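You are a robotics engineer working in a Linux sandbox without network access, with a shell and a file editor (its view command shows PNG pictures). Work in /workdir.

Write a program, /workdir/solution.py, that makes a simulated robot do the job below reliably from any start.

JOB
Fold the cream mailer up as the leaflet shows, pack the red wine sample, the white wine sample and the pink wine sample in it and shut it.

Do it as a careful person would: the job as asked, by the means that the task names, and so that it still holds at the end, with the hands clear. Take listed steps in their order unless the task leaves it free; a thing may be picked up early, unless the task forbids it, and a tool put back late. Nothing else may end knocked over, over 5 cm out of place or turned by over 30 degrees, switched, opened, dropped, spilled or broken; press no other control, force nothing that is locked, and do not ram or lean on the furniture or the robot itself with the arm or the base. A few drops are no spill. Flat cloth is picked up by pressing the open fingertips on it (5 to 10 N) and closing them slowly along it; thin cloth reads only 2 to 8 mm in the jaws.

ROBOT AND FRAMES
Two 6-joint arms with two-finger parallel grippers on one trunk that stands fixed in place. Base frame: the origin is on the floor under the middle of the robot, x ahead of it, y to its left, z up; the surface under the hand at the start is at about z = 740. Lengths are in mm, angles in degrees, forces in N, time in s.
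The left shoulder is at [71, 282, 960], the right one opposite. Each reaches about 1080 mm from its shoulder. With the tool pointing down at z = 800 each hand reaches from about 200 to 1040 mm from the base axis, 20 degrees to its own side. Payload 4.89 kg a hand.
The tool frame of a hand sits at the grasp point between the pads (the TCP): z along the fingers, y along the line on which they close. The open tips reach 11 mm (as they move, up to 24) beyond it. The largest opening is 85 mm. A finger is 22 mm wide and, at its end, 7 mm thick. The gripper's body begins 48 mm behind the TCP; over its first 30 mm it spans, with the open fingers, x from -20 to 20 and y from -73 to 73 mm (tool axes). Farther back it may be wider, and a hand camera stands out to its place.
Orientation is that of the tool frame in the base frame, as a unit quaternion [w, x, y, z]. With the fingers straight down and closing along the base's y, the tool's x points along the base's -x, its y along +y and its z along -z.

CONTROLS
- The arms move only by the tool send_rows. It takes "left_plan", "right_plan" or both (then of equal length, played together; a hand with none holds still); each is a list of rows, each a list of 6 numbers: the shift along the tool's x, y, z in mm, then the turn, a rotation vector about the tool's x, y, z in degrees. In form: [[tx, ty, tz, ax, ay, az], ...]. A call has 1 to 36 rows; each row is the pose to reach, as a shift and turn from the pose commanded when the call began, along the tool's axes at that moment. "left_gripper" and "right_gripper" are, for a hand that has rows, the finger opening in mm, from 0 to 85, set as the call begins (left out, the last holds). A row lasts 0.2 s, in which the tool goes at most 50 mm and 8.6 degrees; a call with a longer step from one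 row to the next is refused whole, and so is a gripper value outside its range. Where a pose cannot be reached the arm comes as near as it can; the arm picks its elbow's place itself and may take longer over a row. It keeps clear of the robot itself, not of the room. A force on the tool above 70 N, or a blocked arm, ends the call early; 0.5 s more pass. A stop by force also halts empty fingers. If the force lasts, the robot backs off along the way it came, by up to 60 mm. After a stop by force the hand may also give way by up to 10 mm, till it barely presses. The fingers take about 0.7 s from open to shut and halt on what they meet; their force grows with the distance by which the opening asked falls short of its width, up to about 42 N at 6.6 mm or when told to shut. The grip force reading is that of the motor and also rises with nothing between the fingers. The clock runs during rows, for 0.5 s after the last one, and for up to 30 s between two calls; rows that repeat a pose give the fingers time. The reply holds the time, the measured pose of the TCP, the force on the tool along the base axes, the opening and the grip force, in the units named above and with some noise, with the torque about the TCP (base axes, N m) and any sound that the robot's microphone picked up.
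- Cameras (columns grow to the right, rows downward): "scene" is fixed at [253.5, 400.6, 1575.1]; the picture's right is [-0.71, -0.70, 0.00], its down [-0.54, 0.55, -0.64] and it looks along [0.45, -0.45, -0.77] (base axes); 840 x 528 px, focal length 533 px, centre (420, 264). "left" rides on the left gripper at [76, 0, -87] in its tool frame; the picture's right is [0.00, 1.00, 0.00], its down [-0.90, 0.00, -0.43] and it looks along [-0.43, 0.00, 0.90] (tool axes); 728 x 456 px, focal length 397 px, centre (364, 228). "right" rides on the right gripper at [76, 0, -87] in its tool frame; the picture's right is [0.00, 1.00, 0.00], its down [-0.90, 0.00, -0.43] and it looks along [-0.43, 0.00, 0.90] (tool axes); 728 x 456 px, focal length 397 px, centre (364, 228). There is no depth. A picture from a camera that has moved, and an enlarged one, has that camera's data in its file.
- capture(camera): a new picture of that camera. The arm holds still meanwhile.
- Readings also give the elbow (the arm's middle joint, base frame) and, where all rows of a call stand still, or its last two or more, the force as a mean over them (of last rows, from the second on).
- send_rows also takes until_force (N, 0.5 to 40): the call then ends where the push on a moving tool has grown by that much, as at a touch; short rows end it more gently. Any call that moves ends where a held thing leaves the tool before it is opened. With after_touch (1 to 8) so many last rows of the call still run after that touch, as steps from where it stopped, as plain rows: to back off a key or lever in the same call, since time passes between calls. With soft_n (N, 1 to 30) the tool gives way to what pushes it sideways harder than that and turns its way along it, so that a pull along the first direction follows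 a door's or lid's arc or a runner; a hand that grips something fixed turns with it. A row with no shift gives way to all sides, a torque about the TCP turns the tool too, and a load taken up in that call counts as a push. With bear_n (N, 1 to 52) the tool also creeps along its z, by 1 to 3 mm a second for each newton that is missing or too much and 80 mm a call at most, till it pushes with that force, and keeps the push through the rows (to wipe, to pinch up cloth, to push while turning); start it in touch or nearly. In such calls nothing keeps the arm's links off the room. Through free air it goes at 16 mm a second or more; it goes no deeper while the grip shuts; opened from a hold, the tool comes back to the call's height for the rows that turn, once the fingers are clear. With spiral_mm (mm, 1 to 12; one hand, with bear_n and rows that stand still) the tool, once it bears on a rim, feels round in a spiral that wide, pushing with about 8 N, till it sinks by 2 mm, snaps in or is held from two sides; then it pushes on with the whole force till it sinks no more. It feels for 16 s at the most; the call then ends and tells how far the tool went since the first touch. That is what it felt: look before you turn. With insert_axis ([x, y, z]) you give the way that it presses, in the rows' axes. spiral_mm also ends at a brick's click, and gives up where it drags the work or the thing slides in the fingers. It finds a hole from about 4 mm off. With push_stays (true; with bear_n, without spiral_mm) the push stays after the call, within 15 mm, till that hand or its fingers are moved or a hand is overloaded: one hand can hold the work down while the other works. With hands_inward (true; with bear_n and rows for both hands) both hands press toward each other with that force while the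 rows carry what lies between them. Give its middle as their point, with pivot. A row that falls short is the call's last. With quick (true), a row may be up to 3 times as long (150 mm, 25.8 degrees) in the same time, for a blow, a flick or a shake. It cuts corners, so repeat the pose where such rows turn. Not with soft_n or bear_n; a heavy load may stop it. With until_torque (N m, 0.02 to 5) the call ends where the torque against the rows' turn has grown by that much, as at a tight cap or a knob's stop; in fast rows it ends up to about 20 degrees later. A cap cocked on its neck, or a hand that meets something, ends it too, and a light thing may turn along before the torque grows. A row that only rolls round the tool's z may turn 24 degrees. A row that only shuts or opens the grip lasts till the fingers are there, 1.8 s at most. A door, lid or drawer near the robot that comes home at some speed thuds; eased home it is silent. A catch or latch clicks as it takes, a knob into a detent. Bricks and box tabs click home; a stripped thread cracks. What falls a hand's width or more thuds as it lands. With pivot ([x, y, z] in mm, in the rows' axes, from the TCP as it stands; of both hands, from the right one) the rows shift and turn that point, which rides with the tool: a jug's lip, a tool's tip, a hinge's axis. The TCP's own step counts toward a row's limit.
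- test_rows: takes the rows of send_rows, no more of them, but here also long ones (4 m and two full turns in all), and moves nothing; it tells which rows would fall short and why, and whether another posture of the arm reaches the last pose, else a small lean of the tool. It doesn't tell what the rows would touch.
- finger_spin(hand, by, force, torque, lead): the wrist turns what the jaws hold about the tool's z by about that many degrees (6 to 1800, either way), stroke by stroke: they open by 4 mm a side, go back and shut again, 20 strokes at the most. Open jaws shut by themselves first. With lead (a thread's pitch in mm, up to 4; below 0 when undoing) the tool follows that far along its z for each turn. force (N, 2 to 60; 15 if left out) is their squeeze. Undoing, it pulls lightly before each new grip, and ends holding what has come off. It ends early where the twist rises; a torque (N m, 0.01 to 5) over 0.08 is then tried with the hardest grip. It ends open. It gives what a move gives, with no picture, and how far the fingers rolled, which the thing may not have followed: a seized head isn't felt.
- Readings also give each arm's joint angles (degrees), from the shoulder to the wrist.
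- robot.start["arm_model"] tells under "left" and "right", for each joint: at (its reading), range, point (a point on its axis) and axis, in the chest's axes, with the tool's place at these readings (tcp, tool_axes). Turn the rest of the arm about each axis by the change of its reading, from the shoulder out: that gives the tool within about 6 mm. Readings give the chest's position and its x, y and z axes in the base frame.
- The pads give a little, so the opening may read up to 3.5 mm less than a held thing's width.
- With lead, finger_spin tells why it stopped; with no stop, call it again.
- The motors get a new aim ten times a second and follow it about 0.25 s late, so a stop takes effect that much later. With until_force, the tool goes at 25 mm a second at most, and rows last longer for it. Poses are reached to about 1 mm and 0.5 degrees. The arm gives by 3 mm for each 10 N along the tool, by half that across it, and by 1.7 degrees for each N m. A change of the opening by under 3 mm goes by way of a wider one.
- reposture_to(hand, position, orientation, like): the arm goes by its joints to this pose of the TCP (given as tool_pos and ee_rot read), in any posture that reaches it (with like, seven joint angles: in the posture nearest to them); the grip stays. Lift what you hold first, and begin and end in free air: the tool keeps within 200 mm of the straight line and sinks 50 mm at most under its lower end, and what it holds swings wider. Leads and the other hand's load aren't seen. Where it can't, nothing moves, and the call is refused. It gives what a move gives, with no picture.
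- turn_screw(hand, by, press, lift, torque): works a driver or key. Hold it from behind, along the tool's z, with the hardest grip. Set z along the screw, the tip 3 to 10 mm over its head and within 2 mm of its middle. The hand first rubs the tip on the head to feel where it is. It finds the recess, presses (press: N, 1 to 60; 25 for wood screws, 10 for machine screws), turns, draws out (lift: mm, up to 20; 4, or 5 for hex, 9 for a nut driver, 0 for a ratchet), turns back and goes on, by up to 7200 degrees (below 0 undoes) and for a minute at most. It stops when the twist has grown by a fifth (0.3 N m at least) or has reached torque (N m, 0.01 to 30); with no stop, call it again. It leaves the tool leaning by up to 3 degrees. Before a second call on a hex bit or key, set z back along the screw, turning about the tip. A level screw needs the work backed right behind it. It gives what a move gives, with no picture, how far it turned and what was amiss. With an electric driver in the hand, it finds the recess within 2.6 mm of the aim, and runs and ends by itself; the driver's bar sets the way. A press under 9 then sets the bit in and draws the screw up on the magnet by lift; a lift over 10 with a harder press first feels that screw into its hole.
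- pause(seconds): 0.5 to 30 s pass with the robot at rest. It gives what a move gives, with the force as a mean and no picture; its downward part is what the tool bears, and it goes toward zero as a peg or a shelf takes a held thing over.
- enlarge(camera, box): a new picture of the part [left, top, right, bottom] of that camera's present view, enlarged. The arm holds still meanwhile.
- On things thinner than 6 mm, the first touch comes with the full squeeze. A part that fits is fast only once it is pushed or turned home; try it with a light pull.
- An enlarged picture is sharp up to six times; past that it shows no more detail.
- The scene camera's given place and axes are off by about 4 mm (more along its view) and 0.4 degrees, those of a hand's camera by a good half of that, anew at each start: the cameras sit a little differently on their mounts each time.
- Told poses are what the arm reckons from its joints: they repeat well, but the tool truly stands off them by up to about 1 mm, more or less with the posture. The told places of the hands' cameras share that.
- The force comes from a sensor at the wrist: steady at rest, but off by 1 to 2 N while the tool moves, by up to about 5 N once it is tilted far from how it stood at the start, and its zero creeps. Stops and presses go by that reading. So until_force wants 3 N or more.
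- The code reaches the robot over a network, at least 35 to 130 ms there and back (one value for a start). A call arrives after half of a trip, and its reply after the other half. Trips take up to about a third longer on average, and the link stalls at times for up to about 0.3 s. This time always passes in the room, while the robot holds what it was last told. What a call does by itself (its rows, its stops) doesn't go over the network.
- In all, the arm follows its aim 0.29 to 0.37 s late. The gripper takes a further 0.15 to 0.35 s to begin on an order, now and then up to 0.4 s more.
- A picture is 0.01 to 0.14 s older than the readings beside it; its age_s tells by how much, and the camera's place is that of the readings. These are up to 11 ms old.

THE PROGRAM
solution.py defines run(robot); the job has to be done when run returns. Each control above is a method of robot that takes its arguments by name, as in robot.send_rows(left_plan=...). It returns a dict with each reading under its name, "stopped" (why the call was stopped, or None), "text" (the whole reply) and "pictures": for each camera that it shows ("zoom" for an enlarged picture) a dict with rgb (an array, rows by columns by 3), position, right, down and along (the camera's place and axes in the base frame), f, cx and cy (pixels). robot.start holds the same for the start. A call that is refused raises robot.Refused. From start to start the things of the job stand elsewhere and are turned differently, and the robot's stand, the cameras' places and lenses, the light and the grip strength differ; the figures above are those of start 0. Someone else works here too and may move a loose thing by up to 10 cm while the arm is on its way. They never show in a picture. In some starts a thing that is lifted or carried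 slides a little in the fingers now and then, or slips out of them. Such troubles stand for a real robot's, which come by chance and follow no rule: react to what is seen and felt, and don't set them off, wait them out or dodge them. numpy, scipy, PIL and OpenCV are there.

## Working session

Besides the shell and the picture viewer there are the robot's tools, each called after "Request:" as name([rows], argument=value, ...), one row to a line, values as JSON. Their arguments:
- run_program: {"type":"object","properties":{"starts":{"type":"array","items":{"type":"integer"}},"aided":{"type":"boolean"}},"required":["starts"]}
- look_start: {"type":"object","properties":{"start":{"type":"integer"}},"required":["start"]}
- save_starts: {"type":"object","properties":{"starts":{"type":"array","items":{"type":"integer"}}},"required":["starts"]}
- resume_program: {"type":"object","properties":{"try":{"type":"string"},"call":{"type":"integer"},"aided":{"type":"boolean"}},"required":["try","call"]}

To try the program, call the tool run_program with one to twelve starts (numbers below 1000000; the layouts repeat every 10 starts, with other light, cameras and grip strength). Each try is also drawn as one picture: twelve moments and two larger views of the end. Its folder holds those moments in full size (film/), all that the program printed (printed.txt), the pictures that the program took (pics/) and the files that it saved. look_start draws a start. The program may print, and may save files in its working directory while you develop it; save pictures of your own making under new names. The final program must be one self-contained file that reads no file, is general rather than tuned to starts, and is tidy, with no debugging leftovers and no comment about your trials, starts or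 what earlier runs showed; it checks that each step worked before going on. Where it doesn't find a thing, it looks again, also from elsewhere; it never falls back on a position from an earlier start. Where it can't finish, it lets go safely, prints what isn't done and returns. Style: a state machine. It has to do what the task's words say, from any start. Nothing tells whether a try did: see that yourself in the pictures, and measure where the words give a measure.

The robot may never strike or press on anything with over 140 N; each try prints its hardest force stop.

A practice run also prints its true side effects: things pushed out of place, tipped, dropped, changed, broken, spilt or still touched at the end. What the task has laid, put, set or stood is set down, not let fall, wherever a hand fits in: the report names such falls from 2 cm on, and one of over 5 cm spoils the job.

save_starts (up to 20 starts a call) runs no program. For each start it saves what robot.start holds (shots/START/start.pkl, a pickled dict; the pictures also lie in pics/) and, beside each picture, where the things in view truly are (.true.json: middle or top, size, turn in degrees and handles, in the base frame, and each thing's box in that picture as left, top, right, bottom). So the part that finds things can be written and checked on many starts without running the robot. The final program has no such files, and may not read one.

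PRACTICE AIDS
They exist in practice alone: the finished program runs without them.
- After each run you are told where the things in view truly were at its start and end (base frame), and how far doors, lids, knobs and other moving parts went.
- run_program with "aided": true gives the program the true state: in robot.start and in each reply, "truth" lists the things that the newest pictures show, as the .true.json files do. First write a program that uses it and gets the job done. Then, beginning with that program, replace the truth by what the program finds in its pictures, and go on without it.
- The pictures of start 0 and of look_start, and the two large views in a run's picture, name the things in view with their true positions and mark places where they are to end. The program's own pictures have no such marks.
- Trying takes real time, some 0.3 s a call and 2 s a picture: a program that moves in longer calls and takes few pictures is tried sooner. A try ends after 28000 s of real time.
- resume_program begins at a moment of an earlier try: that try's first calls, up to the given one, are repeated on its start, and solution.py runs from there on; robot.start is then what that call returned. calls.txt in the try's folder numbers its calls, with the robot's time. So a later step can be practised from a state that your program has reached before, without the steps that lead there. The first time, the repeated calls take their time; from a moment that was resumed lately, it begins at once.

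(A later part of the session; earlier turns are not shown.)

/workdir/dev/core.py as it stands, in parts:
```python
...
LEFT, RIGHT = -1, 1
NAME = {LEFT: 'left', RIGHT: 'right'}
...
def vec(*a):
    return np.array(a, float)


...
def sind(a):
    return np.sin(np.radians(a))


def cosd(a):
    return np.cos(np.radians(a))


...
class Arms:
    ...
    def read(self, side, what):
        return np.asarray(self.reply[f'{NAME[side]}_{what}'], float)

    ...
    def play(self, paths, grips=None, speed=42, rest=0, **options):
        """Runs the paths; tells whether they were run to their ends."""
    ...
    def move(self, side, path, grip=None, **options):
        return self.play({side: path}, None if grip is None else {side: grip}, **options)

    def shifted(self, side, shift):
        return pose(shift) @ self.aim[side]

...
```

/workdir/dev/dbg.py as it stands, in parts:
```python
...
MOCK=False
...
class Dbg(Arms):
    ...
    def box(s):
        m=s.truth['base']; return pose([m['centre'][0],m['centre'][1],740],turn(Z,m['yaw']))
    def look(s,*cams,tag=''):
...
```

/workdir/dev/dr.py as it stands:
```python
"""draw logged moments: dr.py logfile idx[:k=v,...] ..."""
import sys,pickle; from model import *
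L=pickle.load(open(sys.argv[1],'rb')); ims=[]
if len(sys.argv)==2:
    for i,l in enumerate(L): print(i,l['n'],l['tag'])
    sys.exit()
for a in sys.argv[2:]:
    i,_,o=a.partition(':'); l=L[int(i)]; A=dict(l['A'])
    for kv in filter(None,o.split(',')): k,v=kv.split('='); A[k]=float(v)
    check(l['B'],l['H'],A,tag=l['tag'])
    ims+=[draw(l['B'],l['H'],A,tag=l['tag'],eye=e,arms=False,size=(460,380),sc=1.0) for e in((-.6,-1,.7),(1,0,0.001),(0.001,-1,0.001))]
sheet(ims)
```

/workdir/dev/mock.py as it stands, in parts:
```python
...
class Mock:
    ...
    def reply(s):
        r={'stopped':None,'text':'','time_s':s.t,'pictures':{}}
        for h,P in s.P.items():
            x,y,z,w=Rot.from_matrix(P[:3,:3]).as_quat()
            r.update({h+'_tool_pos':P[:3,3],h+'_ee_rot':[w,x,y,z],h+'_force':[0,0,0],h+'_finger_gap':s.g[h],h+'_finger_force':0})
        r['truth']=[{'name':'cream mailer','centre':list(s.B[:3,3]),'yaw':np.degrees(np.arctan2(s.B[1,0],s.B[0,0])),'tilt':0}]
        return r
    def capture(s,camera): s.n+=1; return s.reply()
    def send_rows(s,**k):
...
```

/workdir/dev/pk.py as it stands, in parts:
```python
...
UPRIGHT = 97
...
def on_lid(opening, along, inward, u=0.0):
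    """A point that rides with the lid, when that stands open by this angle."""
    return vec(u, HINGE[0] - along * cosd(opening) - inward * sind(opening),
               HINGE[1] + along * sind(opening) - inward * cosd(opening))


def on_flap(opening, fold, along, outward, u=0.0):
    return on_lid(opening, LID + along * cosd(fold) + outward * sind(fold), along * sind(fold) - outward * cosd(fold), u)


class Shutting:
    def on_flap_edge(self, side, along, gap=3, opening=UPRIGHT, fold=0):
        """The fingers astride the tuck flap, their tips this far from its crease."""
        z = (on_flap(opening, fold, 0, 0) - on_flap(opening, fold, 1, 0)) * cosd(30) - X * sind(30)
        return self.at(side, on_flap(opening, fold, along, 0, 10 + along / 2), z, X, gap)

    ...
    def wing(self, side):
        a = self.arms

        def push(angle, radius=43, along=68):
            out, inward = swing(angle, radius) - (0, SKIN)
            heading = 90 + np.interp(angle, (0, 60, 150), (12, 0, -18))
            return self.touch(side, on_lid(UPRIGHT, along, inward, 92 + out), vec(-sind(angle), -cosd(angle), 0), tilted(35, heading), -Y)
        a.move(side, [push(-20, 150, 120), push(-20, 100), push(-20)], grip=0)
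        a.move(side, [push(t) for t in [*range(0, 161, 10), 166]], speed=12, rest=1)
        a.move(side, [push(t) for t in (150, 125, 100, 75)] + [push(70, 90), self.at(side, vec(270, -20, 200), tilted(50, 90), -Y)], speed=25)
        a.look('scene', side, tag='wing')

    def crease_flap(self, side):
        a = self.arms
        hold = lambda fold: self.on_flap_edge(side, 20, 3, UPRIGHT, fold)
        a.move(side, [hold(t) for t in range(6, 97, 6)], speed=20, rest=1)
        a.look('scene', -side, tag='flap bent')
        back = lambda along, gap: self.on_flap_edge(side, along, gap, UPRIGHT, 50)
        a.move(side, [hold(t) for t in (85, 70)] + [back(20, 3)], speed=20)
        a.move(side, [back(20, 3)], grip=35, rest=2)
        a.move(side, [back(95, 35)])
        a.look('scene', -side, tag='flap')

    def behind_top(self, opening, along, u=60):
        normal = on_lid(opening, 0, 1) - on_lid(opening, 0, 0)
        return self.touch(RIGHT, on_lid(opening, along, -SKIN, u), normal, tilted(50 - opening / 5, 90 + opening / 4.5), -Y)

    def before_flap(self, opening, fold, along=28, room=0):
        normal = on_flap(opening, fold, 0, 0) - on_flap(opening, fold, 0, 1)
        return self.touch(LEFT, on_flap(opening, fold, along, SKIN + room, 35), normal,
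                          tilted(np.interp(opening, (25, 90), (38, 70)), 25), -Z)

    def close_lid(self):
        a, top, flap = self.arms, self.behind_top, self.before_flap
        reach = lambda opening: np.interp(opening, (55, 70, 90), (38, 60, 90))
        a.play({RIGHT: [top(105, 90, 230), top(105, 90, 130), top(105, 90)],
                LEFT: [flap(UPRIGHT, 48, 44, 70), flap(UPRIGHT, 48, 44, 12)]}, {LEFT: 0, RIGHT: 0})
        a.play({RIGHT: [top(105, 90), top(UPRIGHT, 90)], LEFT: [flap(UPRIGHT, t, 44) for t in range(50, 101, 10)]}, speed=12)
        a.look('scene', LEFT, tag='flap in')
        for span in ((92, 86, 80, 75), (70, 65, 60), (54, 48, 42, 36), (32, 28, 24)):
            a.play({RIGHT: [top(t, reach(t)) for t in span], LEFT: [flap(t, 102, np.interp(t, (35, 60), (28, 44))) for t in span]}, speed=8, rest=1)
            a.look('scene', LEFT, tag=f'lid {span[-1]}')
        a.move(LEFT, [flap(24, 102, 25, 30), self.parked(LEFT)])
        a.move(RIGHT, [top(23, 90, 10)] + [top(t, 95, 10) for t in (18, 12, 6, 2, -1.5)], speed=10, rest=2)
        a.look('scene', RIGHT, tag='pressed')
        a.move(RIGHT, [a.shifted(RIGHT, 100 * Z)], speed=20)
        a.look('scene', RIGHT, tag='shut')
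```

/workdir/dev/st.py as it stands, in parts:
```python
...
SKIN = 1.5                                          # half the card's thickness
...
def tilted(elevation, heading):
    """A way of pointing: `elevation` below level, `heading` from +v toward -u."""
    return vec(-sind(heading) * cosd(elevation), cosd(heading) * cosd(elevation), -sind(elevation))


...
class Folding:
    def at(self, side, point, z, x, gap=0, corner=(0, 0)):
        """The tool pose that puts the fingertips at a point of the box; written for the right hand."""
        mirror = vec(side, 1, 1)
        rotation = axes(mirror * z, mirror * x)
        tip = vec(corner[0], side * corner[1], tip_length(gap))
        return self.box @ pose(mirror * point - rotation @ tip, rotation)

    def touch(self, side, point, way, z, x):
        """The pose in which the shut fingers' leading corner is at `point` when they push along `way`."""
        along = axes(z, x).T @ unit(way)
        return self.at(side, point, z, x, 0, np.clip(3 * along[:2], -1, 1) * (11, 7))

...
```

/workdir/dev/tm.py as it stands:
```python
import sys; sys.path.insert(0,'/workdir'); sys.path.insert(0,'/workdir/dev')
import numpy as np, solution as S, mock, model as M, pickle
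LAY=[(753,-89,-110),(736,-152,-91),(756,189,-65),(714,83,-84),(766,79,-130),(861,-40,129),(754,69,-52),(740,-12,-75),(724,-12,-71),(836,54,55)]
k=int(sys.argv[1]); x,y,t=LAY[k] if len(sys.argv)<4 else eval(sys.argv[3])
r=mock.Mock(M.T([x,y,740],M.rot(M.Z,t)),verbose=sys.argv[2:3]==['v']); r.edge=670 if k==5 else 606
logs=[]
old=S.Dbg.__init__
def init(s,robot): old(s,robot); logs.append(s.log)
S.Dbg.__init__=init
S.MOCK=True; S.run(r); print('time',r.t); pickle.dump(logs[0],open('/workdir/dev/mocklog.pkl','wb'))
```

```bash
cd /workdir; cut -c1-230 runs/026_start3/printed.txt | head -27
```

```text
#1 LOOK  lbe=90 lfe=90 liw=99 llw=0 low=90 lwt=80 rbe=90 rfe=90 riw=99 rlw=-1 row=90 rwt=80 ([730.0, 64.0, 741.0], -90.0, 0)
#2 t=295.1 (5) | l[-235.  269.   37.] F[-0.9 -0.1  0.9] g70.1 | r[278.9  -3.6 106.4] F[-0.5  0.4 -0.7] g0.0 
#3 t=296.5 (7) | l[-234.9  268.6   12.3] F[-0.9 -0.2  0.4] g70.1 | r[279.   -3.6 106.4] F[-0.7  0.2 -0.4] g0.0 
#4 t=298.7 (10) | l[-233.5  269.4    7.2] F[-0.7  0.4  3. ] g45.9 | r[279.   -3.6 106.4] F[-0.6  0.8 -0.3] g0.0 
#5 t=300.0 (12) | l[-233.5  269.4   41.8] F[-1.   0.  -0.3] g45.9 | r[279.   -3.6 106.4] F[-0.6  0.5 -0.1] g0.0 
#6 t=306.2 (23) | l[ 0.4 -4.  21.7] F[-0.3  0.  -0.3] g45.9 | r[279.   -3.5 106.4] F[-0.8  0.5 -0.2] g0.0 
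#7 t=308.0 (26) | l[ 0.4 -4.2 10.4] F[-0.4  0.2  2.3] g45.9 | r[279.   -3.6 106.4] F[-0.1  0.6 -0.4] g0.0 
#8 t=309.9 (30) | l[ 0.4 -4.8 10.2] F[-0.7  0.   0.2] g51.1 | r[279.   -3.6 106.4] F[-0.3  1.3 -0.4] g0.0 
#9 t=311.3 (32) | l[ 0.2 -4.7 36.2] F[-0.6 -0.4 -0.4] g51.1 | r[279.   -3.6 106.4] F[-0.1  0.8 -0.4] g0.0 
#10 t=313.9 (34) | l[-280.5   -5.6  110.2] F[-0.3 -0.2 -0.1] g51.1 | r[279.1  -3.6 106.5] F[-0.5  0.9 -0.5] g0.0 
#12 LOOK packed bw=83 fw=83 lbe=90 lfe=90 lid=-1 liw=99 llw=0 low=90 lwt=80 rbe=90 rfe=90 riw=99 rlw=-1 row=90 rwt=80 ([730.0, 64.0, 741.0], -90.0, 0)
#13 t=315.9 (39) | l[-279.6   -5.7  110.4] F[-0.8  0.2 -0.2] g51.1 | r[279.4  -0.7 219. ] F[-0.5  0.5  0.6] g0.0 
#14 t=321.0 (43) | l[-279.7   -5.8  110.3] F[-0.7 -0.3  0.1] g51.1 | r[ 21.1  81.2 199.8] F[-1.2  0.1  0.8] g45.6 
#15 t=322.7 (46) | l[-279.8   -5.8  110.4] F[-0.7  0.   0. ] g51.1 | r[ 19.9  81.1 197.5] F[-0.9  0.9  0.6] g2.8 
#16 t=326.8 (57) | l[-129.4  100.8  134.8] F[-0.7 -0.1  1.5] g0.0 | r[ 19.9  81.1 197.6] F[-0.4  0.9  1. ] g2.8 
#17 t=331.6 (69) | l[-50.9  51.  131.7] F[-1.8 -2.   0.5] g0.0 | r[ 19.9  81.3 197.5] F[0.1 1.9 1.2] g2.8 
#18 t=335.8 (80) | l[-270.1  -20.2  200.8] F[-1.2 -0.4  1.3] g0.0 | r[ 19.8  81.1 197.5] F[-0.4  0.3  0.8] g2.8 
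#20 LOOK wing bw=83 fw=83 lbe=90 lid=0 llw=86 lwt=80 rbe=90 rfe=90 riw=99 rlw=-1 row=90 rwt=80 tf=-0 ([730.0, 64.0, 741.0], -90.0, 0)
#21 t=338.1 (86) | l[-270.1  -20.3  200.8] F[-1.2 -0.7  1.1] g0.0 | r[ 21.1  81.3 199.6] F[-0.4  0.6  1.3] g45.0 
#22 t=340.4 (88) | l[-269.8  -20.1  200.8] F[-0.7  0.   1.3] g0.0 | r[252.8  89.3 263.1] F[-1.3  0.8  0.7] g45.0 
#23 t=344.6 (93) | l[-21.4  81.8 201.3] F[-1.1  0.2  1.1] g45.3 | r[253.1  89.1 263.3] F[-0.5  1.1  1.1] g45.0 
#24 t=346.3 (96) | l[-20.3  81.5 199. ] F[-0.7  0.2  1.1] g2.8 | r[252.9  89.2 263.2] F[-0.5  0.9  1.4] g45.0 
#25 t=350.1 (106) | l[-20.3  81.6 199. ] F[0.1 0.2 2. ] g2.8 | r[128.5 100.2 134.1] F[-1.1  1.   1.1] g0.0 
#26 t=354.9 (119) | l[-20.4  81.7 198.9] F[-1.6  1.2  1.2] g2.8 | r[ 50.5  50.4 130.8] F[-1.1 -0.3  1.3] g0.0 
#27 t=358.3 (129) | l[-20.3  81.5 199. ] F[-1.4  0.1  1.3] g2.8 | r[270.9 -20.4 200.1] F[-1.4  0.6  1. ] g0.0 
#29 LOOK wing bw=83 lbe=90 lfe=90 lid=-0 liw=99 llw=86 low=90 lwt=80 rlw=85 rwt=80 tf=0 ([730.0, 64.0, 742.0], -90.0, 0)
#30 t=362.7 (145) | l[-20.7  58.8 180. ] F[-0.2 -1.6 -0.4] g3.1 | r[270.6 -20.2 200. ] F[-0.9  0.8  0.8] g0.0 
```

View /workdir/runs/026_start3/film.png

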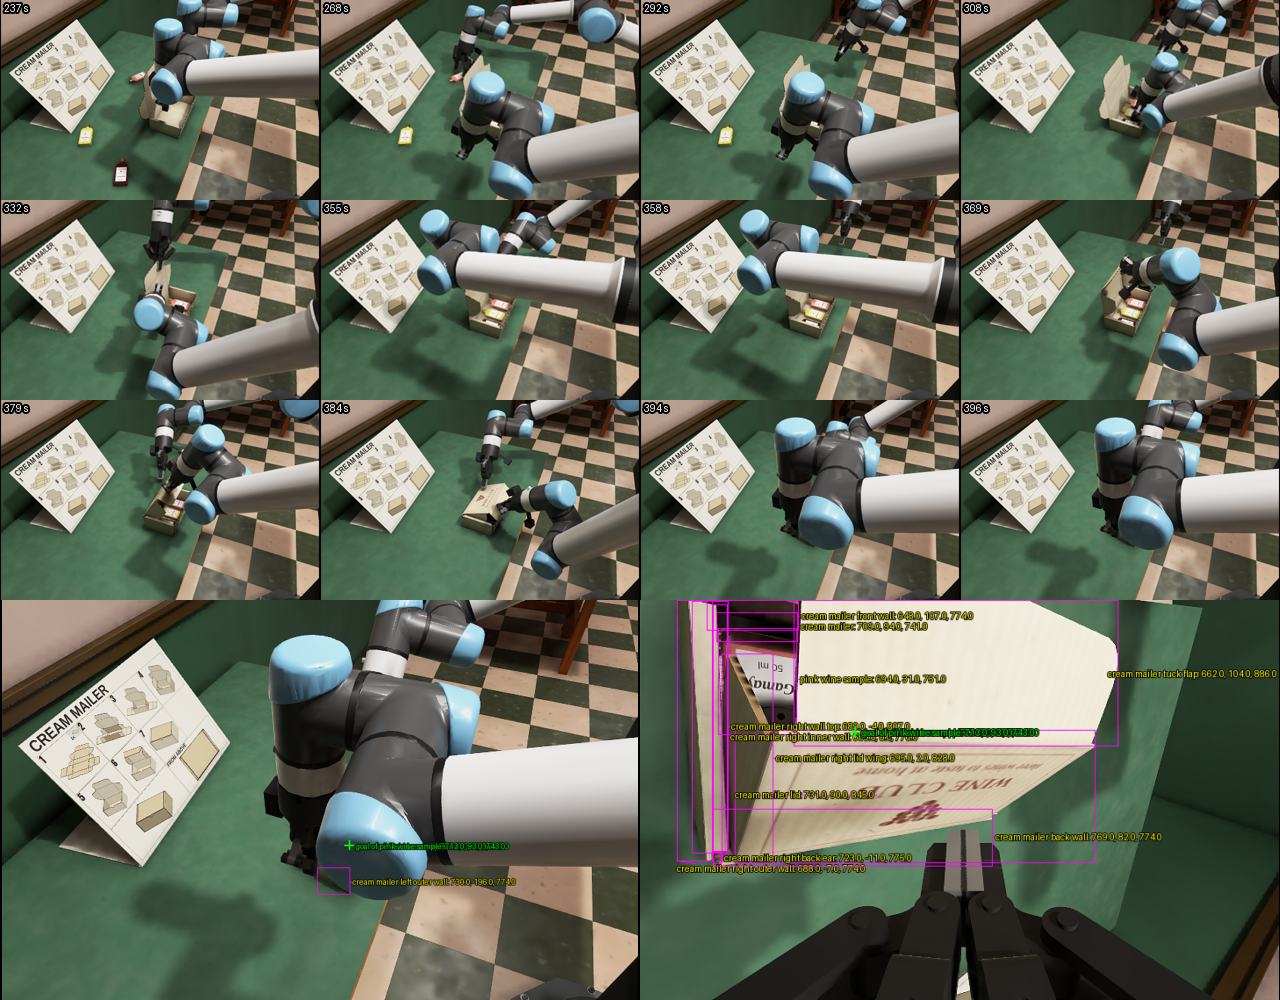

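```bash
cd /workdir/dev; python3 - <<'EOF'
s=open('pk.py').read()
i=s.index("    def crease_flap")
s=s[:i]+'''    def crease_flap(self, side):
        """Bends the held flap forward; the lid gives by its elastic range meanwhile, or the box would slide."""
        a = self.arms
        hold = lambda fold, give, along=20, gap=3: self.on_flap_edge(side, along, gap, UPRIGHT - give, fold)
        a.move(side, [hold(t, min(t, 10.5)) for t in range(5, 91, 5)], speed=20, rest=1)
        a.look('scene', -side, tag='flap bent')
        a.move(side, [hold(t, (t - 45) / 4.3) for t in (80, 70, 60, 48)], speed=20)
        a.move(side, [a.aim[side]], grip=35, rest=2)
        a.move(side, [hold(48, 0, 95, 35)])
        a.look('scene', -side, tag='flap')

    def behind_top(self, opening, along, u=55):
        normal = on_lid(opening, 0, 1) - on_lid(opening, 0, 0)
        return self.touch(RIGHT, on_lid(opening, along, -SKIN, u), normal, tilted(50 - opening / 5, 90 + opening / 4.5), -Y)

    def before_flap(self, opening, fold, along, room=0):
        """The lower edge of the left fingertips on the outside of the flap."""
        return self.at(LEFT, on_flap(opening, fold, along, SKIN + room), tilted(np.interp(opening, (25, 90), (38, 70)), 12),
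                       -Z, 0, (11 if opening - fold < 10 else 0, 0))

    def close_lid(self):
        a, top, flap = self.arms, self.behind_top, self.before_flap
        reach = lambda opening: np.interp(opening, (55, 70, 90), (45, 60, 85))
        a.play({RIGHT: [top(105, 85, 230), top(105, 85, 130), top(105, 85)],
                LEFT: [flap(UPRIGHT, 45, 48, 70), flap(UPRIGHT, 45, 48, 14)]}, {LEFT: 0, RIGHT: 0})
        folds = ((96, 50), (94, 60), (92, 70), (90, 80), (89, 90), (88, 102))
        a.play({RIGHT: [top(t + 3, 85) for t, _ in folds], LEFT: [flap(t, fold, 50) for t, fold in folds]}, speed=12, rest=1)
        a.look('scene', LEFT, tag='flap in')
        for span in ((82, 76), (70, 65, 60), (54, 48, 42, 36), (32, 28, 25.5)):
            a.play({RIGHT: [top(t, reach(t)) for t in span],
                    LEFT: [flap(t, 102, np.interp(t, (25, 88), (42, 50))) for t in span]}, speed=8, rest=1)
            a.look('scene', LEFT, tag=f'lid {span[-1]}')
        a.move(LEFT, [flap(26, 102, 35, 35)], speed=15)
        a.look('scene', LEFT, tag='let go')
        front = lambda height: self.at(LEFT, vec(20, -30, height), tilted(70, 40), -Y)
        a.play({RIGHT: [top(t, 45) for t in (20, 14, 8, 3)], LEFT: [flap(26, 102, -20, 50), front(130)]}, speed=12)
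        a.move(LEFT, [front(80)])
        a.move(LEFT, [front(64)], speed=4, rest=2)
        a.look('scene', RIGHT, LEFT, tag='pressed')
        a.play({s: [a.shifted(s, 100 * Z)] for s in NAME}, speed=20)
        a.look('scene', RIGHT, LEFT, tag='shut')
        a.robot.pause(seconds=10)
        a.look('scene', RIGHT, LEFT, tag='shut')
'''
s=s.replace("[*range(0, 161, 10), 166]","[*range(0, 161, 10), 168]")
open('pk.py','w').write(s)
EOF
cat > r3.py <<'EOF'

class Job(Folding,Packing,Shutting): pass
def run(robot):
    f=Job(); a=f.arms=Dbg(robot); f.edge=606
    a.look('scene',RIGHT); a.B=f.box=a.box()
    if MOCK: a.play({LEFT:[f.on_flap_edge(LEFT,20)],RIGHT:[f.at(RIGHT,vec(270, -20, 200), tilted(50, 90), -Y)]},{LEFT:0,RIGHT:0})
    f.crease_flap(LEFT);  a.B=f.box=a.box(); f.close_lid()
EOF
./mk.sh core.py dbg.py st.py pk.py r3.py; python3 tm.py 3 q "(730,62,-90)" | cut -c1-110 | sed 's/(\[np.*//' | grep -v LOOK; sed -n 185,190p ../runs/026_start3/calls.txt;  python3 dr.py mocklog.pkl | tr '\n' ';';B=fw=84,bw=84,low=90,row=90,lwt=90,rwt=90,liw=90,riw=90,lfe=90,rfe=90,lbe=90,rbe=90,llw=88,rlw=88; python3 dr.py mocklog.pkl 3:$B,lid=8,tf=102 5:$B,lid=36,tf=102 7:$B,lid=70.5,tf=102 9:$B,lid=96,tf=84
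```

```text
#4 t=8 left 21rows D=700 q5=60 q6=91 dq=9 gg=279 aa=332 tab=111 arm=21 q3=107 <<<<
185 358.3 s send_rows
186 358.4 s capture
187 358.6 s capture
188 362.7 s send_rows
189 362.9 s capture
190 363.0 s capture
0 1 ;1 13 packed;2 21 wing;3 30 wing;4 33 flap bent;5 38 flap;6 42 flap in;7 45 lid 75;8 48 lid 60;9 51 lid 36;10 54 lid 24;11 58 pressed;12 61 shut;wing | l D727 q[ 5 47 54 97 60 84] | r D573 q[ -8  27  91 111  50  11] | grips 289 arms 354
flap | l D482 q[  4  24 108 176  63  87] | r D573 q[ -8  27  91 111  50  11] | grips 314 arms 381
lid 75 | l D531 q[ 14  29  99 155  85  10] | r D720 q[ 6 56 56 97 36  8] | grips 93 arms 176
lid 36 | l D422 q[ 13  36 118 200  82   8] | r D670 q[  8  52  70 121  43  -5] | grips 110 arms 199Traceback (most recent call last):
  File "/workdir/dev/tm.py", line 10, in <module>
    S.MOCK=True; S.run(r); print('time',r.t); pickle.dump(logs[0],open('/workdir/dev/mocklog.pkl','wb'))
                 ~~~~~^^^
  File "/workdir/solution.py", line 570, in run
    f.crease_flap(LEFT);  a.B=f.box=a.box(); f.close_lid()
                                             ~~~~~~~~~~~^^
  File "/workdir/solution.py", line 562, in close_lid
    a.robot.pause(seconds=10)
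    ^^^^^^^^^^^^^
AttributeError: 'Mock' object has no attribute 'pause'
```

```bash
cd /workdir/dev; python3 - <<'EOF'
s=open('pk.py').read()
i=s.index("    def before_flap"); j=s.index("    def close_lid")
s=s[:i]+'''    def before_flap(self, opening, fold, along, room=0):
        """The left fingertips on the outside of the flap."""
        normal = on_flap(opening, fold, 0, 0) - on_flap(opening, fold, 0, 1)
        z = tilted(min(opening + 15, 85), 0) * cosd(20) - X * sind(20)
        return self.touch(LEFT, on_flap(opening, fold, along, SKIN + room, 10), normal, z, X)

'''+s[j:]
s=s.replace("np.interp(t, (25, 88), (42, 50))","np.interp(t, (25, 88), (39, 47))").replace("flap(t, fold, 50)","flap(t, fold, 48)").replace("(32, 28, 25.5)","(32, 28, 26)")
open('pk.py','w').write(s)
s=open('mock.py').read()
s=s.replace("    def capture(","    def pause(s,seconds): s.n+=1; return s.reply()\n    def capture(")
open('mock.py','w').write(s)
EOF
./mk.sh core.py dbg.py st.py pk.py r3.py; python3 tm.py 3 q "(730,62,-90)" | cut -c1-110 | sed 's/(\[np.*//' | grep -v LOOK; python3 dr.py mocklog.pkl | tr '\n' ';';B=fw=84,bw=84,low=90,row=90,lwt=90,rwt=90,liw=90,riw=90,lfe=90,rfe=90,lbe=90,rbe=90,llw=88,rlw=88; python3 dr.py mocklog.pkl 3:$B,lid=8,tf=102 5:$B,lid=36,tf=102 7:$B,lid=70,tf=102 9:$B,lid=96,tf=84
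```

```text
#4 t=8 left 21rows D=700 q5=60 q6=91 dq=9 gg=279 aa=332 tab=111 arm=21 q3=107 <<<<
time 36.0
0 2 ;1 6 flap bent;2 11 flap;3 15 flap in;4 18 lid 76;5 21 lid 60;6 24 lid 36;7 27 lid 26;8 30 let go;9 36 pressed;10 40 shut;11 43 shut;flap in | l D628 q[ 11  35  80 123  71  78] tf:pad-0.3 | r D759 q[ 6 61 43 83 35 15] lid:pad4.0 | grips 71 arms 149
lid 60 | l D538 q[ 13  30  98 147  74  77] tf:pad0.4 | r D697 q[  7  54  63 109  38   2] lid:pad0.1 | grips 82 arms 157
lid 26 | l D426 q[ 17  43 117 212  83  79] fw:back2.5 tf:pad0.5 | r D656 q[  9  50  73 126  45  -8] lid:pad0.4 | grips 89 arms 170
pressed | l D529 q[ 14  36  99 154  81 -17] lid:pad-1.4 tf:pad4.1 | r D631 q[ 10  48  79 135  50 -13] lid:pad2.3 | grips 62 arms 105
```

Request:
resume_program(try="026_start3", call=187, aided=true)

```text
start 3: the program ran to its end; ended at 412 s after 43 calls; force stops 0; side effects: none; picture: runs/027_start3/film.png
truly, at the start (base frame, mm): cream mailer middle [714.0, 83.0, 741.0], turned -84.0 degrees; red wine sample middle [801.0, 374.0, 748.0], turned -155.0 degrees; cream mailer inside top [718.0, 84.0, 743.0], turned -84.0 degrees; white wine sample middle [1004.0, 289.0, 748.0], turned -152.0 degrees; pink wine sample middle [980.0, -104.0, 748.0], turned -32.0 degrees; cream mailer left front ear middle [611.0, 198.0, 741.0], turned to -0.0 degrees (shut 90.0, open 0.0); cream mailer left inner wall middle [691.0, 289.0, 741.0], turned to 0.0 degrees (shut 90.0, open 0.0); cream mailer left wall top middle [695.0, 254.0, 741.0], turned to 0.0 degrees (shut 90.0, open 0.0); cream mailer left outer wall middle [699.0, 218.0, 741.0], turned to -0.0 degrees (shut 90.0, open 0.0); cream mailer right front ear middle [639.0, -52.0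, 741.0], turned to -0.0 degrees (shut 90.0, open 0.0); cream mailer right inner wall middle [737.0, -123.0, 741.0], turned to 0.0 degrees (shut 90.0, open 0.0); cream mailer right wall top middle [734.0, -88.0, 741.0], turned to 0.0 degrees (shut 90.0, open 0.0); cream mailer front wall middle [624.0, 73.0, 741.0], turned to 0.0 degrees (shut 90.0, open 0.0); cream mailer left back ear middle [789.0, 218.0, 741.0], turned to 0.0 degrees (shut 90.0, open 0.0); cream mailer right outer wall middle [730.0, -52.0, 741.0], turned to -0.0 degrees (shut 90.0, open 0.0); cream mailer right back ear middle [818.0, -32.0, 741.0], turned to 0.0 degrees (shut 90.0, open 0.0)
truly, at the end (base frame, mm): cream mailer middle [745.0, 61.0, 741.0], turned -94.0 degrees; red wine sample middle [747.0, 125.0, 751.0], turned -94.0 degrees; cream mailer inside top [749.0, 61.0, 743.0], turned -94.0 degrees; white wine sample middle [746.0, 61.0, 751.0], turned -94.0 degrees; pink wine sample middle [740.0, -3.0, 751.0], turned -94.0 degrees; cream mailer tuck flap middle [692.0, 65.0, 889.0], turned to 4.5 degrees (shut 90.0, open 0.0); cream mailer lid middle [762.0, 60.0, 840.0], turned to 57.6 degrees (shut 90.0, open 0.0); cream mailer right lid wing middle [741.0, -31.0, 821.0], turned to 88.2 degrees (shut 90.0, open 0.0); cream mailer right wall top middle [738.0, -39.0, 807.0], turned to 80.5 degrees (shut 90.0, open 0.0); cream mailer left lid wing middle [754.0, 154.0, 821.0], turned to 88.2 degrees (shut 90.0, open 0.0); cream mailer left wall top middle [752.0, 161.0, 807.0], turned to 80.4 degrees (shut 90.0, open 0.0); cream mailer front wall middle [683.0, 65.0, 774.0], turned to 83.3 degrees (shut 90.0, open 0.0); cream mailer right inner wall middle [739.0, -35.0, 776.0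], turned to 98.8 degrees (shut 90.0, open 0.0); cream mailer right back ear middle [773.0, -41.0, 774.0], turned to 89.5 degrees (shut 90.0, open 0.0); cream mailer right outer wall middle [738.0, -42.0, 774.0], turned to 89.6 degrees (shut 90.0, open 0.0); cream mailer right front ear middle [702.0, -36.0, 775.0], turned to 89.6 degrees (shut 90.0, open 0.0)
truly, parts that move: cream mailer left front ear turns from 90 (shut) to 0 (open) degrees: -0 at the start, -0 to 89.5 on the way, 89.5 at the end; cream mailer left inner wall turns from 90 (shut) to 0 (open) degrees: 0 at the start, 0 to 98.9 on the way, 98.9 at the end; cream mailer left wall top turns from 90 (shut) to 0 (open) degrees: 0 at the start, 0 to 80.4 on the way, 80.4 at the end; cream mailer left outer wall turns from 90 (shut) to 0 (open) degrees: -0 at the start, -0 to 89.6 on the way, 89.6 at the end; cream mailer right front ear turns from 90 (shut) to 0 (open) degrees: -0 at the start, -0 to 89.6 on the way, 89.6 at the end; cream mailer right inner wall turns from 90 (shut) to 0 (open) degrees: 0 at the start, 0 to 98.9 on the way, 98.8 at the end; cream mailer right wall top turns from 90 (shut) to 0 (open) degrees: 0 at the start, 0 to 80.5 on the way, 80.5 at the end; cream mailer front wall turns from 90 (shut) to 0 (open) degrees: 0 at the start, 0 to 83.4 on the way, 83.3 at the end
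0.  199.9] F[-0.8  0.9  1.1] g0.0 
#10 LOOK flap bw=84 fw=83 lbe=90 lfe=90 lid=1 liw=99 llw=86 low=90 lwt=80 rlw=85 rwt=80 tf=44 ([734.0, 63.0, 741.0], -90.0, 0)
#11 t=374.2 (40) | l[ -4.3  68.2 228.7] F[-1.   0.2  0.5] g0.0 | r[ 54.3  98.6 140.5] F[-0.6  1.1  1.4] g0.0 
#12 t=378.2 (47) | l[  0.3  10.  175.4] F[-2.2  0.   5.4] g0.0 | r[ 52.2  78.2 148. ] F[-0.8  1.1  1.5] g0.0 
#14 LOOK flap in bw=84 lid=16 llw=86 lwt=80 rbe=90 rfe=90 riw=99 rlw=85 row=90 rwt=80 tf=92 ([734.0, 63.0, 741.0], -90.0, 0)
#15 t=380.3 (54) | l[  0.5 -11.4 162.2] F[-1.8 -0.2  4.9] g0.0 | r[ 50.3  60.7 132. ] F[-1.   1.2  1.5] g0.0 
#17 LOOK lid 76 bw=84 lid=28 llw=86 lwt=80 rbe=90 rfe=90 riw=99 rlw=85 row=90 rwt=80 tf=91 ([734.0, 63.0, 741.0], -90.0, 0)
#18 t=382.7 (61) | l[ -0.  -33.8 139.5] F[-1.8 -1.7  3.8] g0.0 | r[ 48.9  52.2 113.2] F[-1.   0.7  1.3] g0.0 
#20 LOOK lid 60 bw=84 fw=83 lid=43 llw=87 rbe=90 rfe=90 riw=99 rlw=87 row=90 rwt=80 tf=91 ([734.0, 63.0, 741.0], -90.0, 0)
#21 t=385.6 (70) | l[ -0.4 -52.9  95.6] F[-1.3 -2.   1.6] g0.0 | r[49.3 40.7 96.5] F[-0.9  1.4  1.6] g0.0 
#23 LOOK lid 36 bw=84 fw=83 lid=67 llw=88 rbe=90 rfe=90 riw=99 rlw=88 row=90 rwt=80 tf=77 ([745.0, 63.0, 741.0], -91.0, 0)
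#24 t=387.9 (77) | l[ -0.6 -55.   75.7] F[-0.8 -2.3  0.6] g0.0 | r[49.8 35.9 90. ] F[-0.3  1.   2. ] g0.0 
#26 LOOK lid 26 bw=84 fw=83 lfe=90 lid=76 llw=89 rbe=90 rfe=90 riw=99 rlw=89 row=90 rwt=80 tf=72 ([749.0, 63.0, 741.0], -92.0, 0)
#27 t=389.6 (82) | l[ -1.1 -88.2  87.5] F[-0.8 -0.7 -0.6] g0.0 | r[49.9 36.1 90.5] F[-1.4  2.2  3.5] g0.0 
#29 LOOK let go bw=84 fw=83 lfe=90 lid=75 llw=89 rbe=90 rfe=90 riw=99 rlw=89 row=90 rwt=80 tf=53 ([749.0, 63.0, 741.0], -92.0, 0)
#30 t=394.9 (95) | l[-20.3 -29.7 129.9] F[-0.8 -0.1  0.6] g0.0 | r[50.5 22.7 75.9] F[0.  3.  7.8] g0.0 
#31 t=396.0 (98) | l[-20.3 -29.8  80.8] F[-1.2  0.4  2.8] g0.0 | r[50.5 22.6 75.1] F[0.5 1.5 6.2] g0.0 
#32 t=398.0 (102) | l[-20.2 -29.7  68.7] F[-1.2  0.8 10.2] g0.0 | r[49.3 21.5 72.8] F[-0.7  0.8  1.3] g0.0 
#35 LOOK pressed bw=86 fw=83 lfe=90 lid=95 liw=99 llw=89 lwt=80 rbe=90 rfe=90 riw=99 rlw=89 row=90 rwt=80 tf=-16 ([745.0, 61.0, 741.0], -94.0, 0)
#36 t=400.2 (109) | l[-20.2 -30.4 163.5] F[-1.1  0.   0.2] g0.0 | r[ 49.6  21.4 172.4] F[-1.3  0.9  0.8] g0.0 
#39 LOOK shut fw=83 lfe=90 lid=58 llw=88 lwt=80 rbe=90 rfe=90 riw=99 rlw=88 row=90 rwt=80 tf=4 ([745.0, 61.0, 741.0], -94.0, 0)
#42 LOOK shut fw=83 lid=58 llw=88 lwt=80 rbe=90 rfe=90 riw=99 rlw=88 row=90 rwt=80 tf=4 ([745.0, 61.0, 741.0], -94.0, 0)
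```

```bash
cd /workdir/dev; python3 - <<'EOF'
s=open('pk.py').read()
i=s.index("    def crease_flap")
s=s[:i]+'''    def backstop(self, room=1.0, u=25, height=48):
        """The right fingertips behind the back wall."""
        return self.touch(RIGHT, vec(u, 65.5 + room, height), -Y, tilted(30, 108), -Y)

    def crease_flap(self):
        """Bends the held flap forward, while the other hand keeps the box from sliding back."""
        a = self.arms
        hold = lambda fold, give, along=20, gap=3: self.on_flap_edge(LEFT, along, gap, UPRIGHT - give, fold)
        a.move(RIGHT, [self.backstop(25, 190, 90), self.backstop(14)], grip=0)
        a.move(RIGHT, [self.backstop()], speed=6)
        a.move(LEFT, [hold(t, min(t, 7)) for t in range(5, 96, 5)], speed=20, rest=1)
        a.look('scene', RIGHT, tag='flap bent')
        a.move(LEFT, [hold(t, (t - 48) / 6.5) for t in (85, 72, 60, 50)], speed=20)
        a.move(LEFT, [a.aim[LEFT]], grip=35, rest=2)
        a.move(LEFT, [hold(50, 0, 95, 35)])
        a.look('scene', RIGHT, tag='flap')

    def before_flap(self, opening, fold, along, room=0):
        """The left fingertips on the outside of the flap."""
        normal = on_flap(opening, fold, 0, 0) - on_flap(opening, fold, 0, 1)
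        z = tilted(min(opening + 15, 85), 0) * cosd(20) - X * sind(20)
        return self.touch(LEFT, on_flap(opening, fold, along, SKIN + room, -22), normal, z, X)

    def close_lid(self):
        a, flap = self.arms, self.before_flap
        top = lambda opening, room=0: self.touch(RIGHT, on_lid(opening, 75, -SKIN - room, 20), -Z, tilted(55, 100), -Y)
        a.move(LEFT, [flap(UPRIGHT, 48, 48, 70), flap(UPRIGHT, 48, 48, 14)], grip=0)
        a.move(LEFT, [flap(*p) for p in ((96, 50, 48), (93, 60, 47), (90, 70, 45), (86, 80, 42), (83, 90, 39), (80, 102, 37))], speed=12, rest=1)
        a.look('scene', LEFT, tag='flap in')
        for span in ((75, 70, 65, 60), (54, 48, 42, 36), (32, 28, 24)):
            a.move(LEFT, [flap(t, 102, 37) for t in span], speed=8, rest=1)
            a.look('scene', LEFT, tag=f'lid {span[-1]}')
        a.move(RIGHT, [self.backstop(15, 40, 120), top(24, 25)], speed=25)
        a.move(RIGHT, [top(20)], speed=6)
        a.look('scene', LEFT, tag='held')
        a.move(LEFT, [flap(24, 102, 30, 35)], speed=15)
        a.look('scene', LEFT, tag='let go')
        if not MOCK and a.truth['tf']['now'] < 80: return
        a.move(RIGHT, [top(t) for t in (15, 10, 5, 0, -3)], speed=5, rest=2)
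        a.look('scene', RIGHT, LEFT, tag='pressed')
        a.move(RIGHT, [a.shifted(RIGHT, 100 * Z)], speed=20)
        a.look('scene', RIGHT, LEFT, tag='shut')
        a.robot.pause(seconds=10)
        a.look('scene', RIGHT, LEFT, tag='shut')
'''
open('pk.py','w').write(s)
EOF
sed -i 's/f.crease_flap(LEFT);/f.crease_flap();/' r3.py
./mk.sh core.py dbg.py st.py pk.py r3.py; python3 tm.py 3 q "(730,62,-90)" | cut -c1-110 | sed 's/(\[np.*//' | grep -v LOOK; python3 dr.py mocklog.pkl | tr '\n' ';';B=fw=84,bw=84,low=90,row=90,lwt=90,rwt=90,liw=90,riw=90,lfe=90,rfe=90,lbe=90,rbe=90,llw=88,rlw=88; python3 dr.py mocklog.pkl 2:$B,lid=0,tf=50 3:$B,lid=16,tf=102 6:$B,lid=72,tf=102 7:$B,lid=76,tf=100
```

```text
#6 t=12 left 21rows D=700 q5=60 q6=91 dq=12 gg=92 aa=148 tab=109 arm=15 q3=106 <<<<
time 37.4
0 2 ;1 8 flap bent;2 13 flap;3 17 flap in;4 20 lid 60;5 23 lid 36;6 26 lid 24;7 30 held;8 33 let go;9 37 pressed;10 41 shut;11 44 shut;flap | l D482 q[  4  24 108 176  63  87] | r D747 q[ 7 68 48 98 32 11] bw:pad1.1 lid:palm-0.4 rlw:palm2.0 | grips 174 arms 223
flap in | l D633 q[ 14  36  79 124  72  75] tf:pad0.1 | r D747 q[ 7 68 48 98 32 11] bw:pad1.1 lid:spr2.4 | grips 85 arms 125
lid 24 | l D444 q[ 20  46 114 213  86  77] fw:back-0.0 tf:pad0.5 | r D747 q[ 7 68 48 98 32 11] bw:pad1.1 lid:spr3.4 | grips 117 arms 174
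held | l D444 q[ 20  46 114 213  86  77] fw:back-0.0 tf:pad0.1 | r D653 q[ 15  47  74 124  55 -14] lid:pad-1.3 | grips 33 arms 86
```

```bash
cd /workdir; ls; ls dev runs; cat dev/core.py
```

```text
__pycache__
dev
pics
runs
shots
solution.py
start0
dev:
core.py
dbg.py
dr.py
e1.py
e2.py
e3.py
last.sh
lib0.py
mk.sh
mock.py
mocklog.pkl
model.py
mont.py
pk.py
r1.py
r2.py
r3.py
rect.py
st.py
t.py
tm.py

runs:
002_start3
003_start3
004_start3
005_start3
006_start3
007_start3
008_start3
009_start3
010_start3
011_start3
012_start3
013_start3
014_start3
015_start3
016_start3
016_start9
017_start3
017_start9
018_start3
019_start3
020_start3
021_start3
022_start3
023_start3
024_start3
025_start3
026_start3
027_start3
import re

import numpy as np
from scipy.spatial.transform import Rotation

X, Y, Z = np.eye(3)
LEFT, RIGHT = -1, 1
NAME = {LEFT: 'left', RIGHT: 'right'}
TABLE = 740.0
inv = np.linalg.inv


def vec(*a):
    return np.array(a, float)


def unit(v):
    v = np.asarray(v, float)
    return v / np.linalg.norm(v)


def sind(a):
    return np.sin(np.radians(a))


def cosd(a):
    return np.cos(np.radians(a))


def turn(axis, degrees):
    return Rotation.from_rotvec(unit(axis) * np.radians(degrees)).as_matrix()


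def pose(position, rotation=np.eye(3)):
    matrix = np.eye(4)
    matrix[:3, :3], matrix[:3, 3] = rotation, position
    return matrix


def apply(matrix, points):
    return np.asarray(points, float) @ matrix[:3, :3].T + matrix[:3, 3]


def axes(z, x):
    """Tool axes with the fingers along z and the camera as nearly toward x as can be."""
    z = unit(z)
    x = unit(np.asarray(x, float) - z * np.dot(x, z))
    return np.c_[x, np.cross(z, x), z]


def tip_length(gap):
    """How far the fingertips stand beyond the TCP at this opening."""
    return np.sqrt(57.5 ** 2 - (gap / 2 - 5.5) ** 2) - 33.0


def blend(a, b, share, tip=vec(0, 0, 20)):
    """A pose between a and b, such that the point `tip` keeps to a straight line."""
    step = Rotation.from_matrix(a[:3, :3].T @ b[:3, :3]).as_rotvec() * share
    rotation = a[:3, :3] @ Rotation.from_rotvec(step).as_matrix()
    return pose(apply(a, tip) * (1 - share) + apply(b, tip) * share - rotation @ tip, rotation)


def apart(a, b):
    """Distance (mm) and angle (degrees) between two poses."""
    return (np.linalg.norm(a[:3, 3] - b[:3, 3]),
            np.degrees(Rotation.from_matrix(a[:3, :3].T @ b[:3, :3]).magnitude()))


class Setback(Exception):
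    """A step did not come out as it should."""


class Arms:
    """Plays lists of tool poses (base frame) on one or both arms."""

    def __init__(self, robot):
        self.robot = robot
        self.reply = robot.start
        self.carrying = False
        self.aim = {side: self.measured(side) for side in NAME}

    def read(self, side, what):
        return np.asarray(self.reply[f'{NAME[side]}_{what}'], float)

    def measured(self, side):
        w, x, y, z = self.read(side, 'ee_rot')
        return pose(self.read(side, 'tool_pos'), Rotation.from_quat([x, y, z, w]).as_matrix())

    def steps(self, paths, speed):
        """Cuts the paths into rows of at most `speed` mm; waypoints are passed together."""
        now = {side: self.aim[side] for side in paths}
        rows = {side: [] for side in paths}
        for i in range(max(map(len, paths.values()))):
            goal = {side: path[min(i, len(path) - 1)] for side, path in paths.items()}
            gaps = np.array([apart(now[side], goal[side]) for side in paths])
            count = max(1, int(np.ceil((gaps / (speed, 8.0)).max() - 1e-6)))
            for side in paths:
                rows[side] += [blend(now[side], goal[side], (k + 1) / count) for k in range(count)]
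            now = goal
        return rows

    def play(self, paths, grips=None, speed=42, rest=0, **options):
        """Runs the paths; tells whether they were run to their ends."""
        rows = {side: r + r[-1:] * rest for side, r in self.steps(paths, speed).items()}
        while any(rows.values()):
            call = dict(options)
            for side in rows:
                moves = [inv(self.aim[side]) @ p for p in rows[side][:36]]
                call[NAME[side] + '_plan'] = [
                    [*map(float, m[:3, 3]), *map(float, Rotation.from_matrix(m[:3, :3]).as_rotvec(degrees=True))]
                    for m in moves]
                if side in (grips or {}):
                    call[NAME[side] + '_gripper'] = float(grips[side])
            grips = None
            self.reply = self.robot.send_rows(**call)
            stop = self.reply['stopped'] or ''
            cut_short = bool(stop) or 'out of reach' in self.reply['text']
            for side in rows:
                exact = not cut_short and 'bear_n' not in options
                self.aim[side] = rows[side][:36][-1] if exact else self.measured(side)
            self.note()
            if 'left the tool' in stop and not self.carrying:
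                # Fingers that spring back from a press read as a lost hold: go on from there.
                row = int(re.search(r'in row (\d+)', self.reply['text']).group(1))
                rows = self.steps({side: r[min(row, len(r) - 1):] for side, r in rows.items()}, speed)
            elif cut_short:
                return False
            else:
                rows = {side: r[36:] for side, r in rows.items()}
        return True

    def note(self):
        pass

    def move(self, side, path, grip=None, **options):
        return self.play({side: path}, None if grip is None else {side: grip}, **options)

    def shifted(self, side, shift):
        return pose(shift) @ self.aim[side]

    def press(self, side, force, path=None, **options):
        """Bears straight down with this force, and keeps it up till the hand is moved again."""
        down = [float(c) for c in self.aim[side][:3, :3].T @ -Z]
        return self.move(side, path or [self.aim[side]] * 8, bear_n=force, insert_axis=down, push_stays=True, **options)

    def unpress(self, side, lift=20):
        """Lifts a pressing hand clear. Its commanded pose lay deeper than the measured one, so that is read anew."""
        self.move(side, [self.shifted(side, lift * Z)], speed=10)
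        self.aim[side] = self.measured(side)
```

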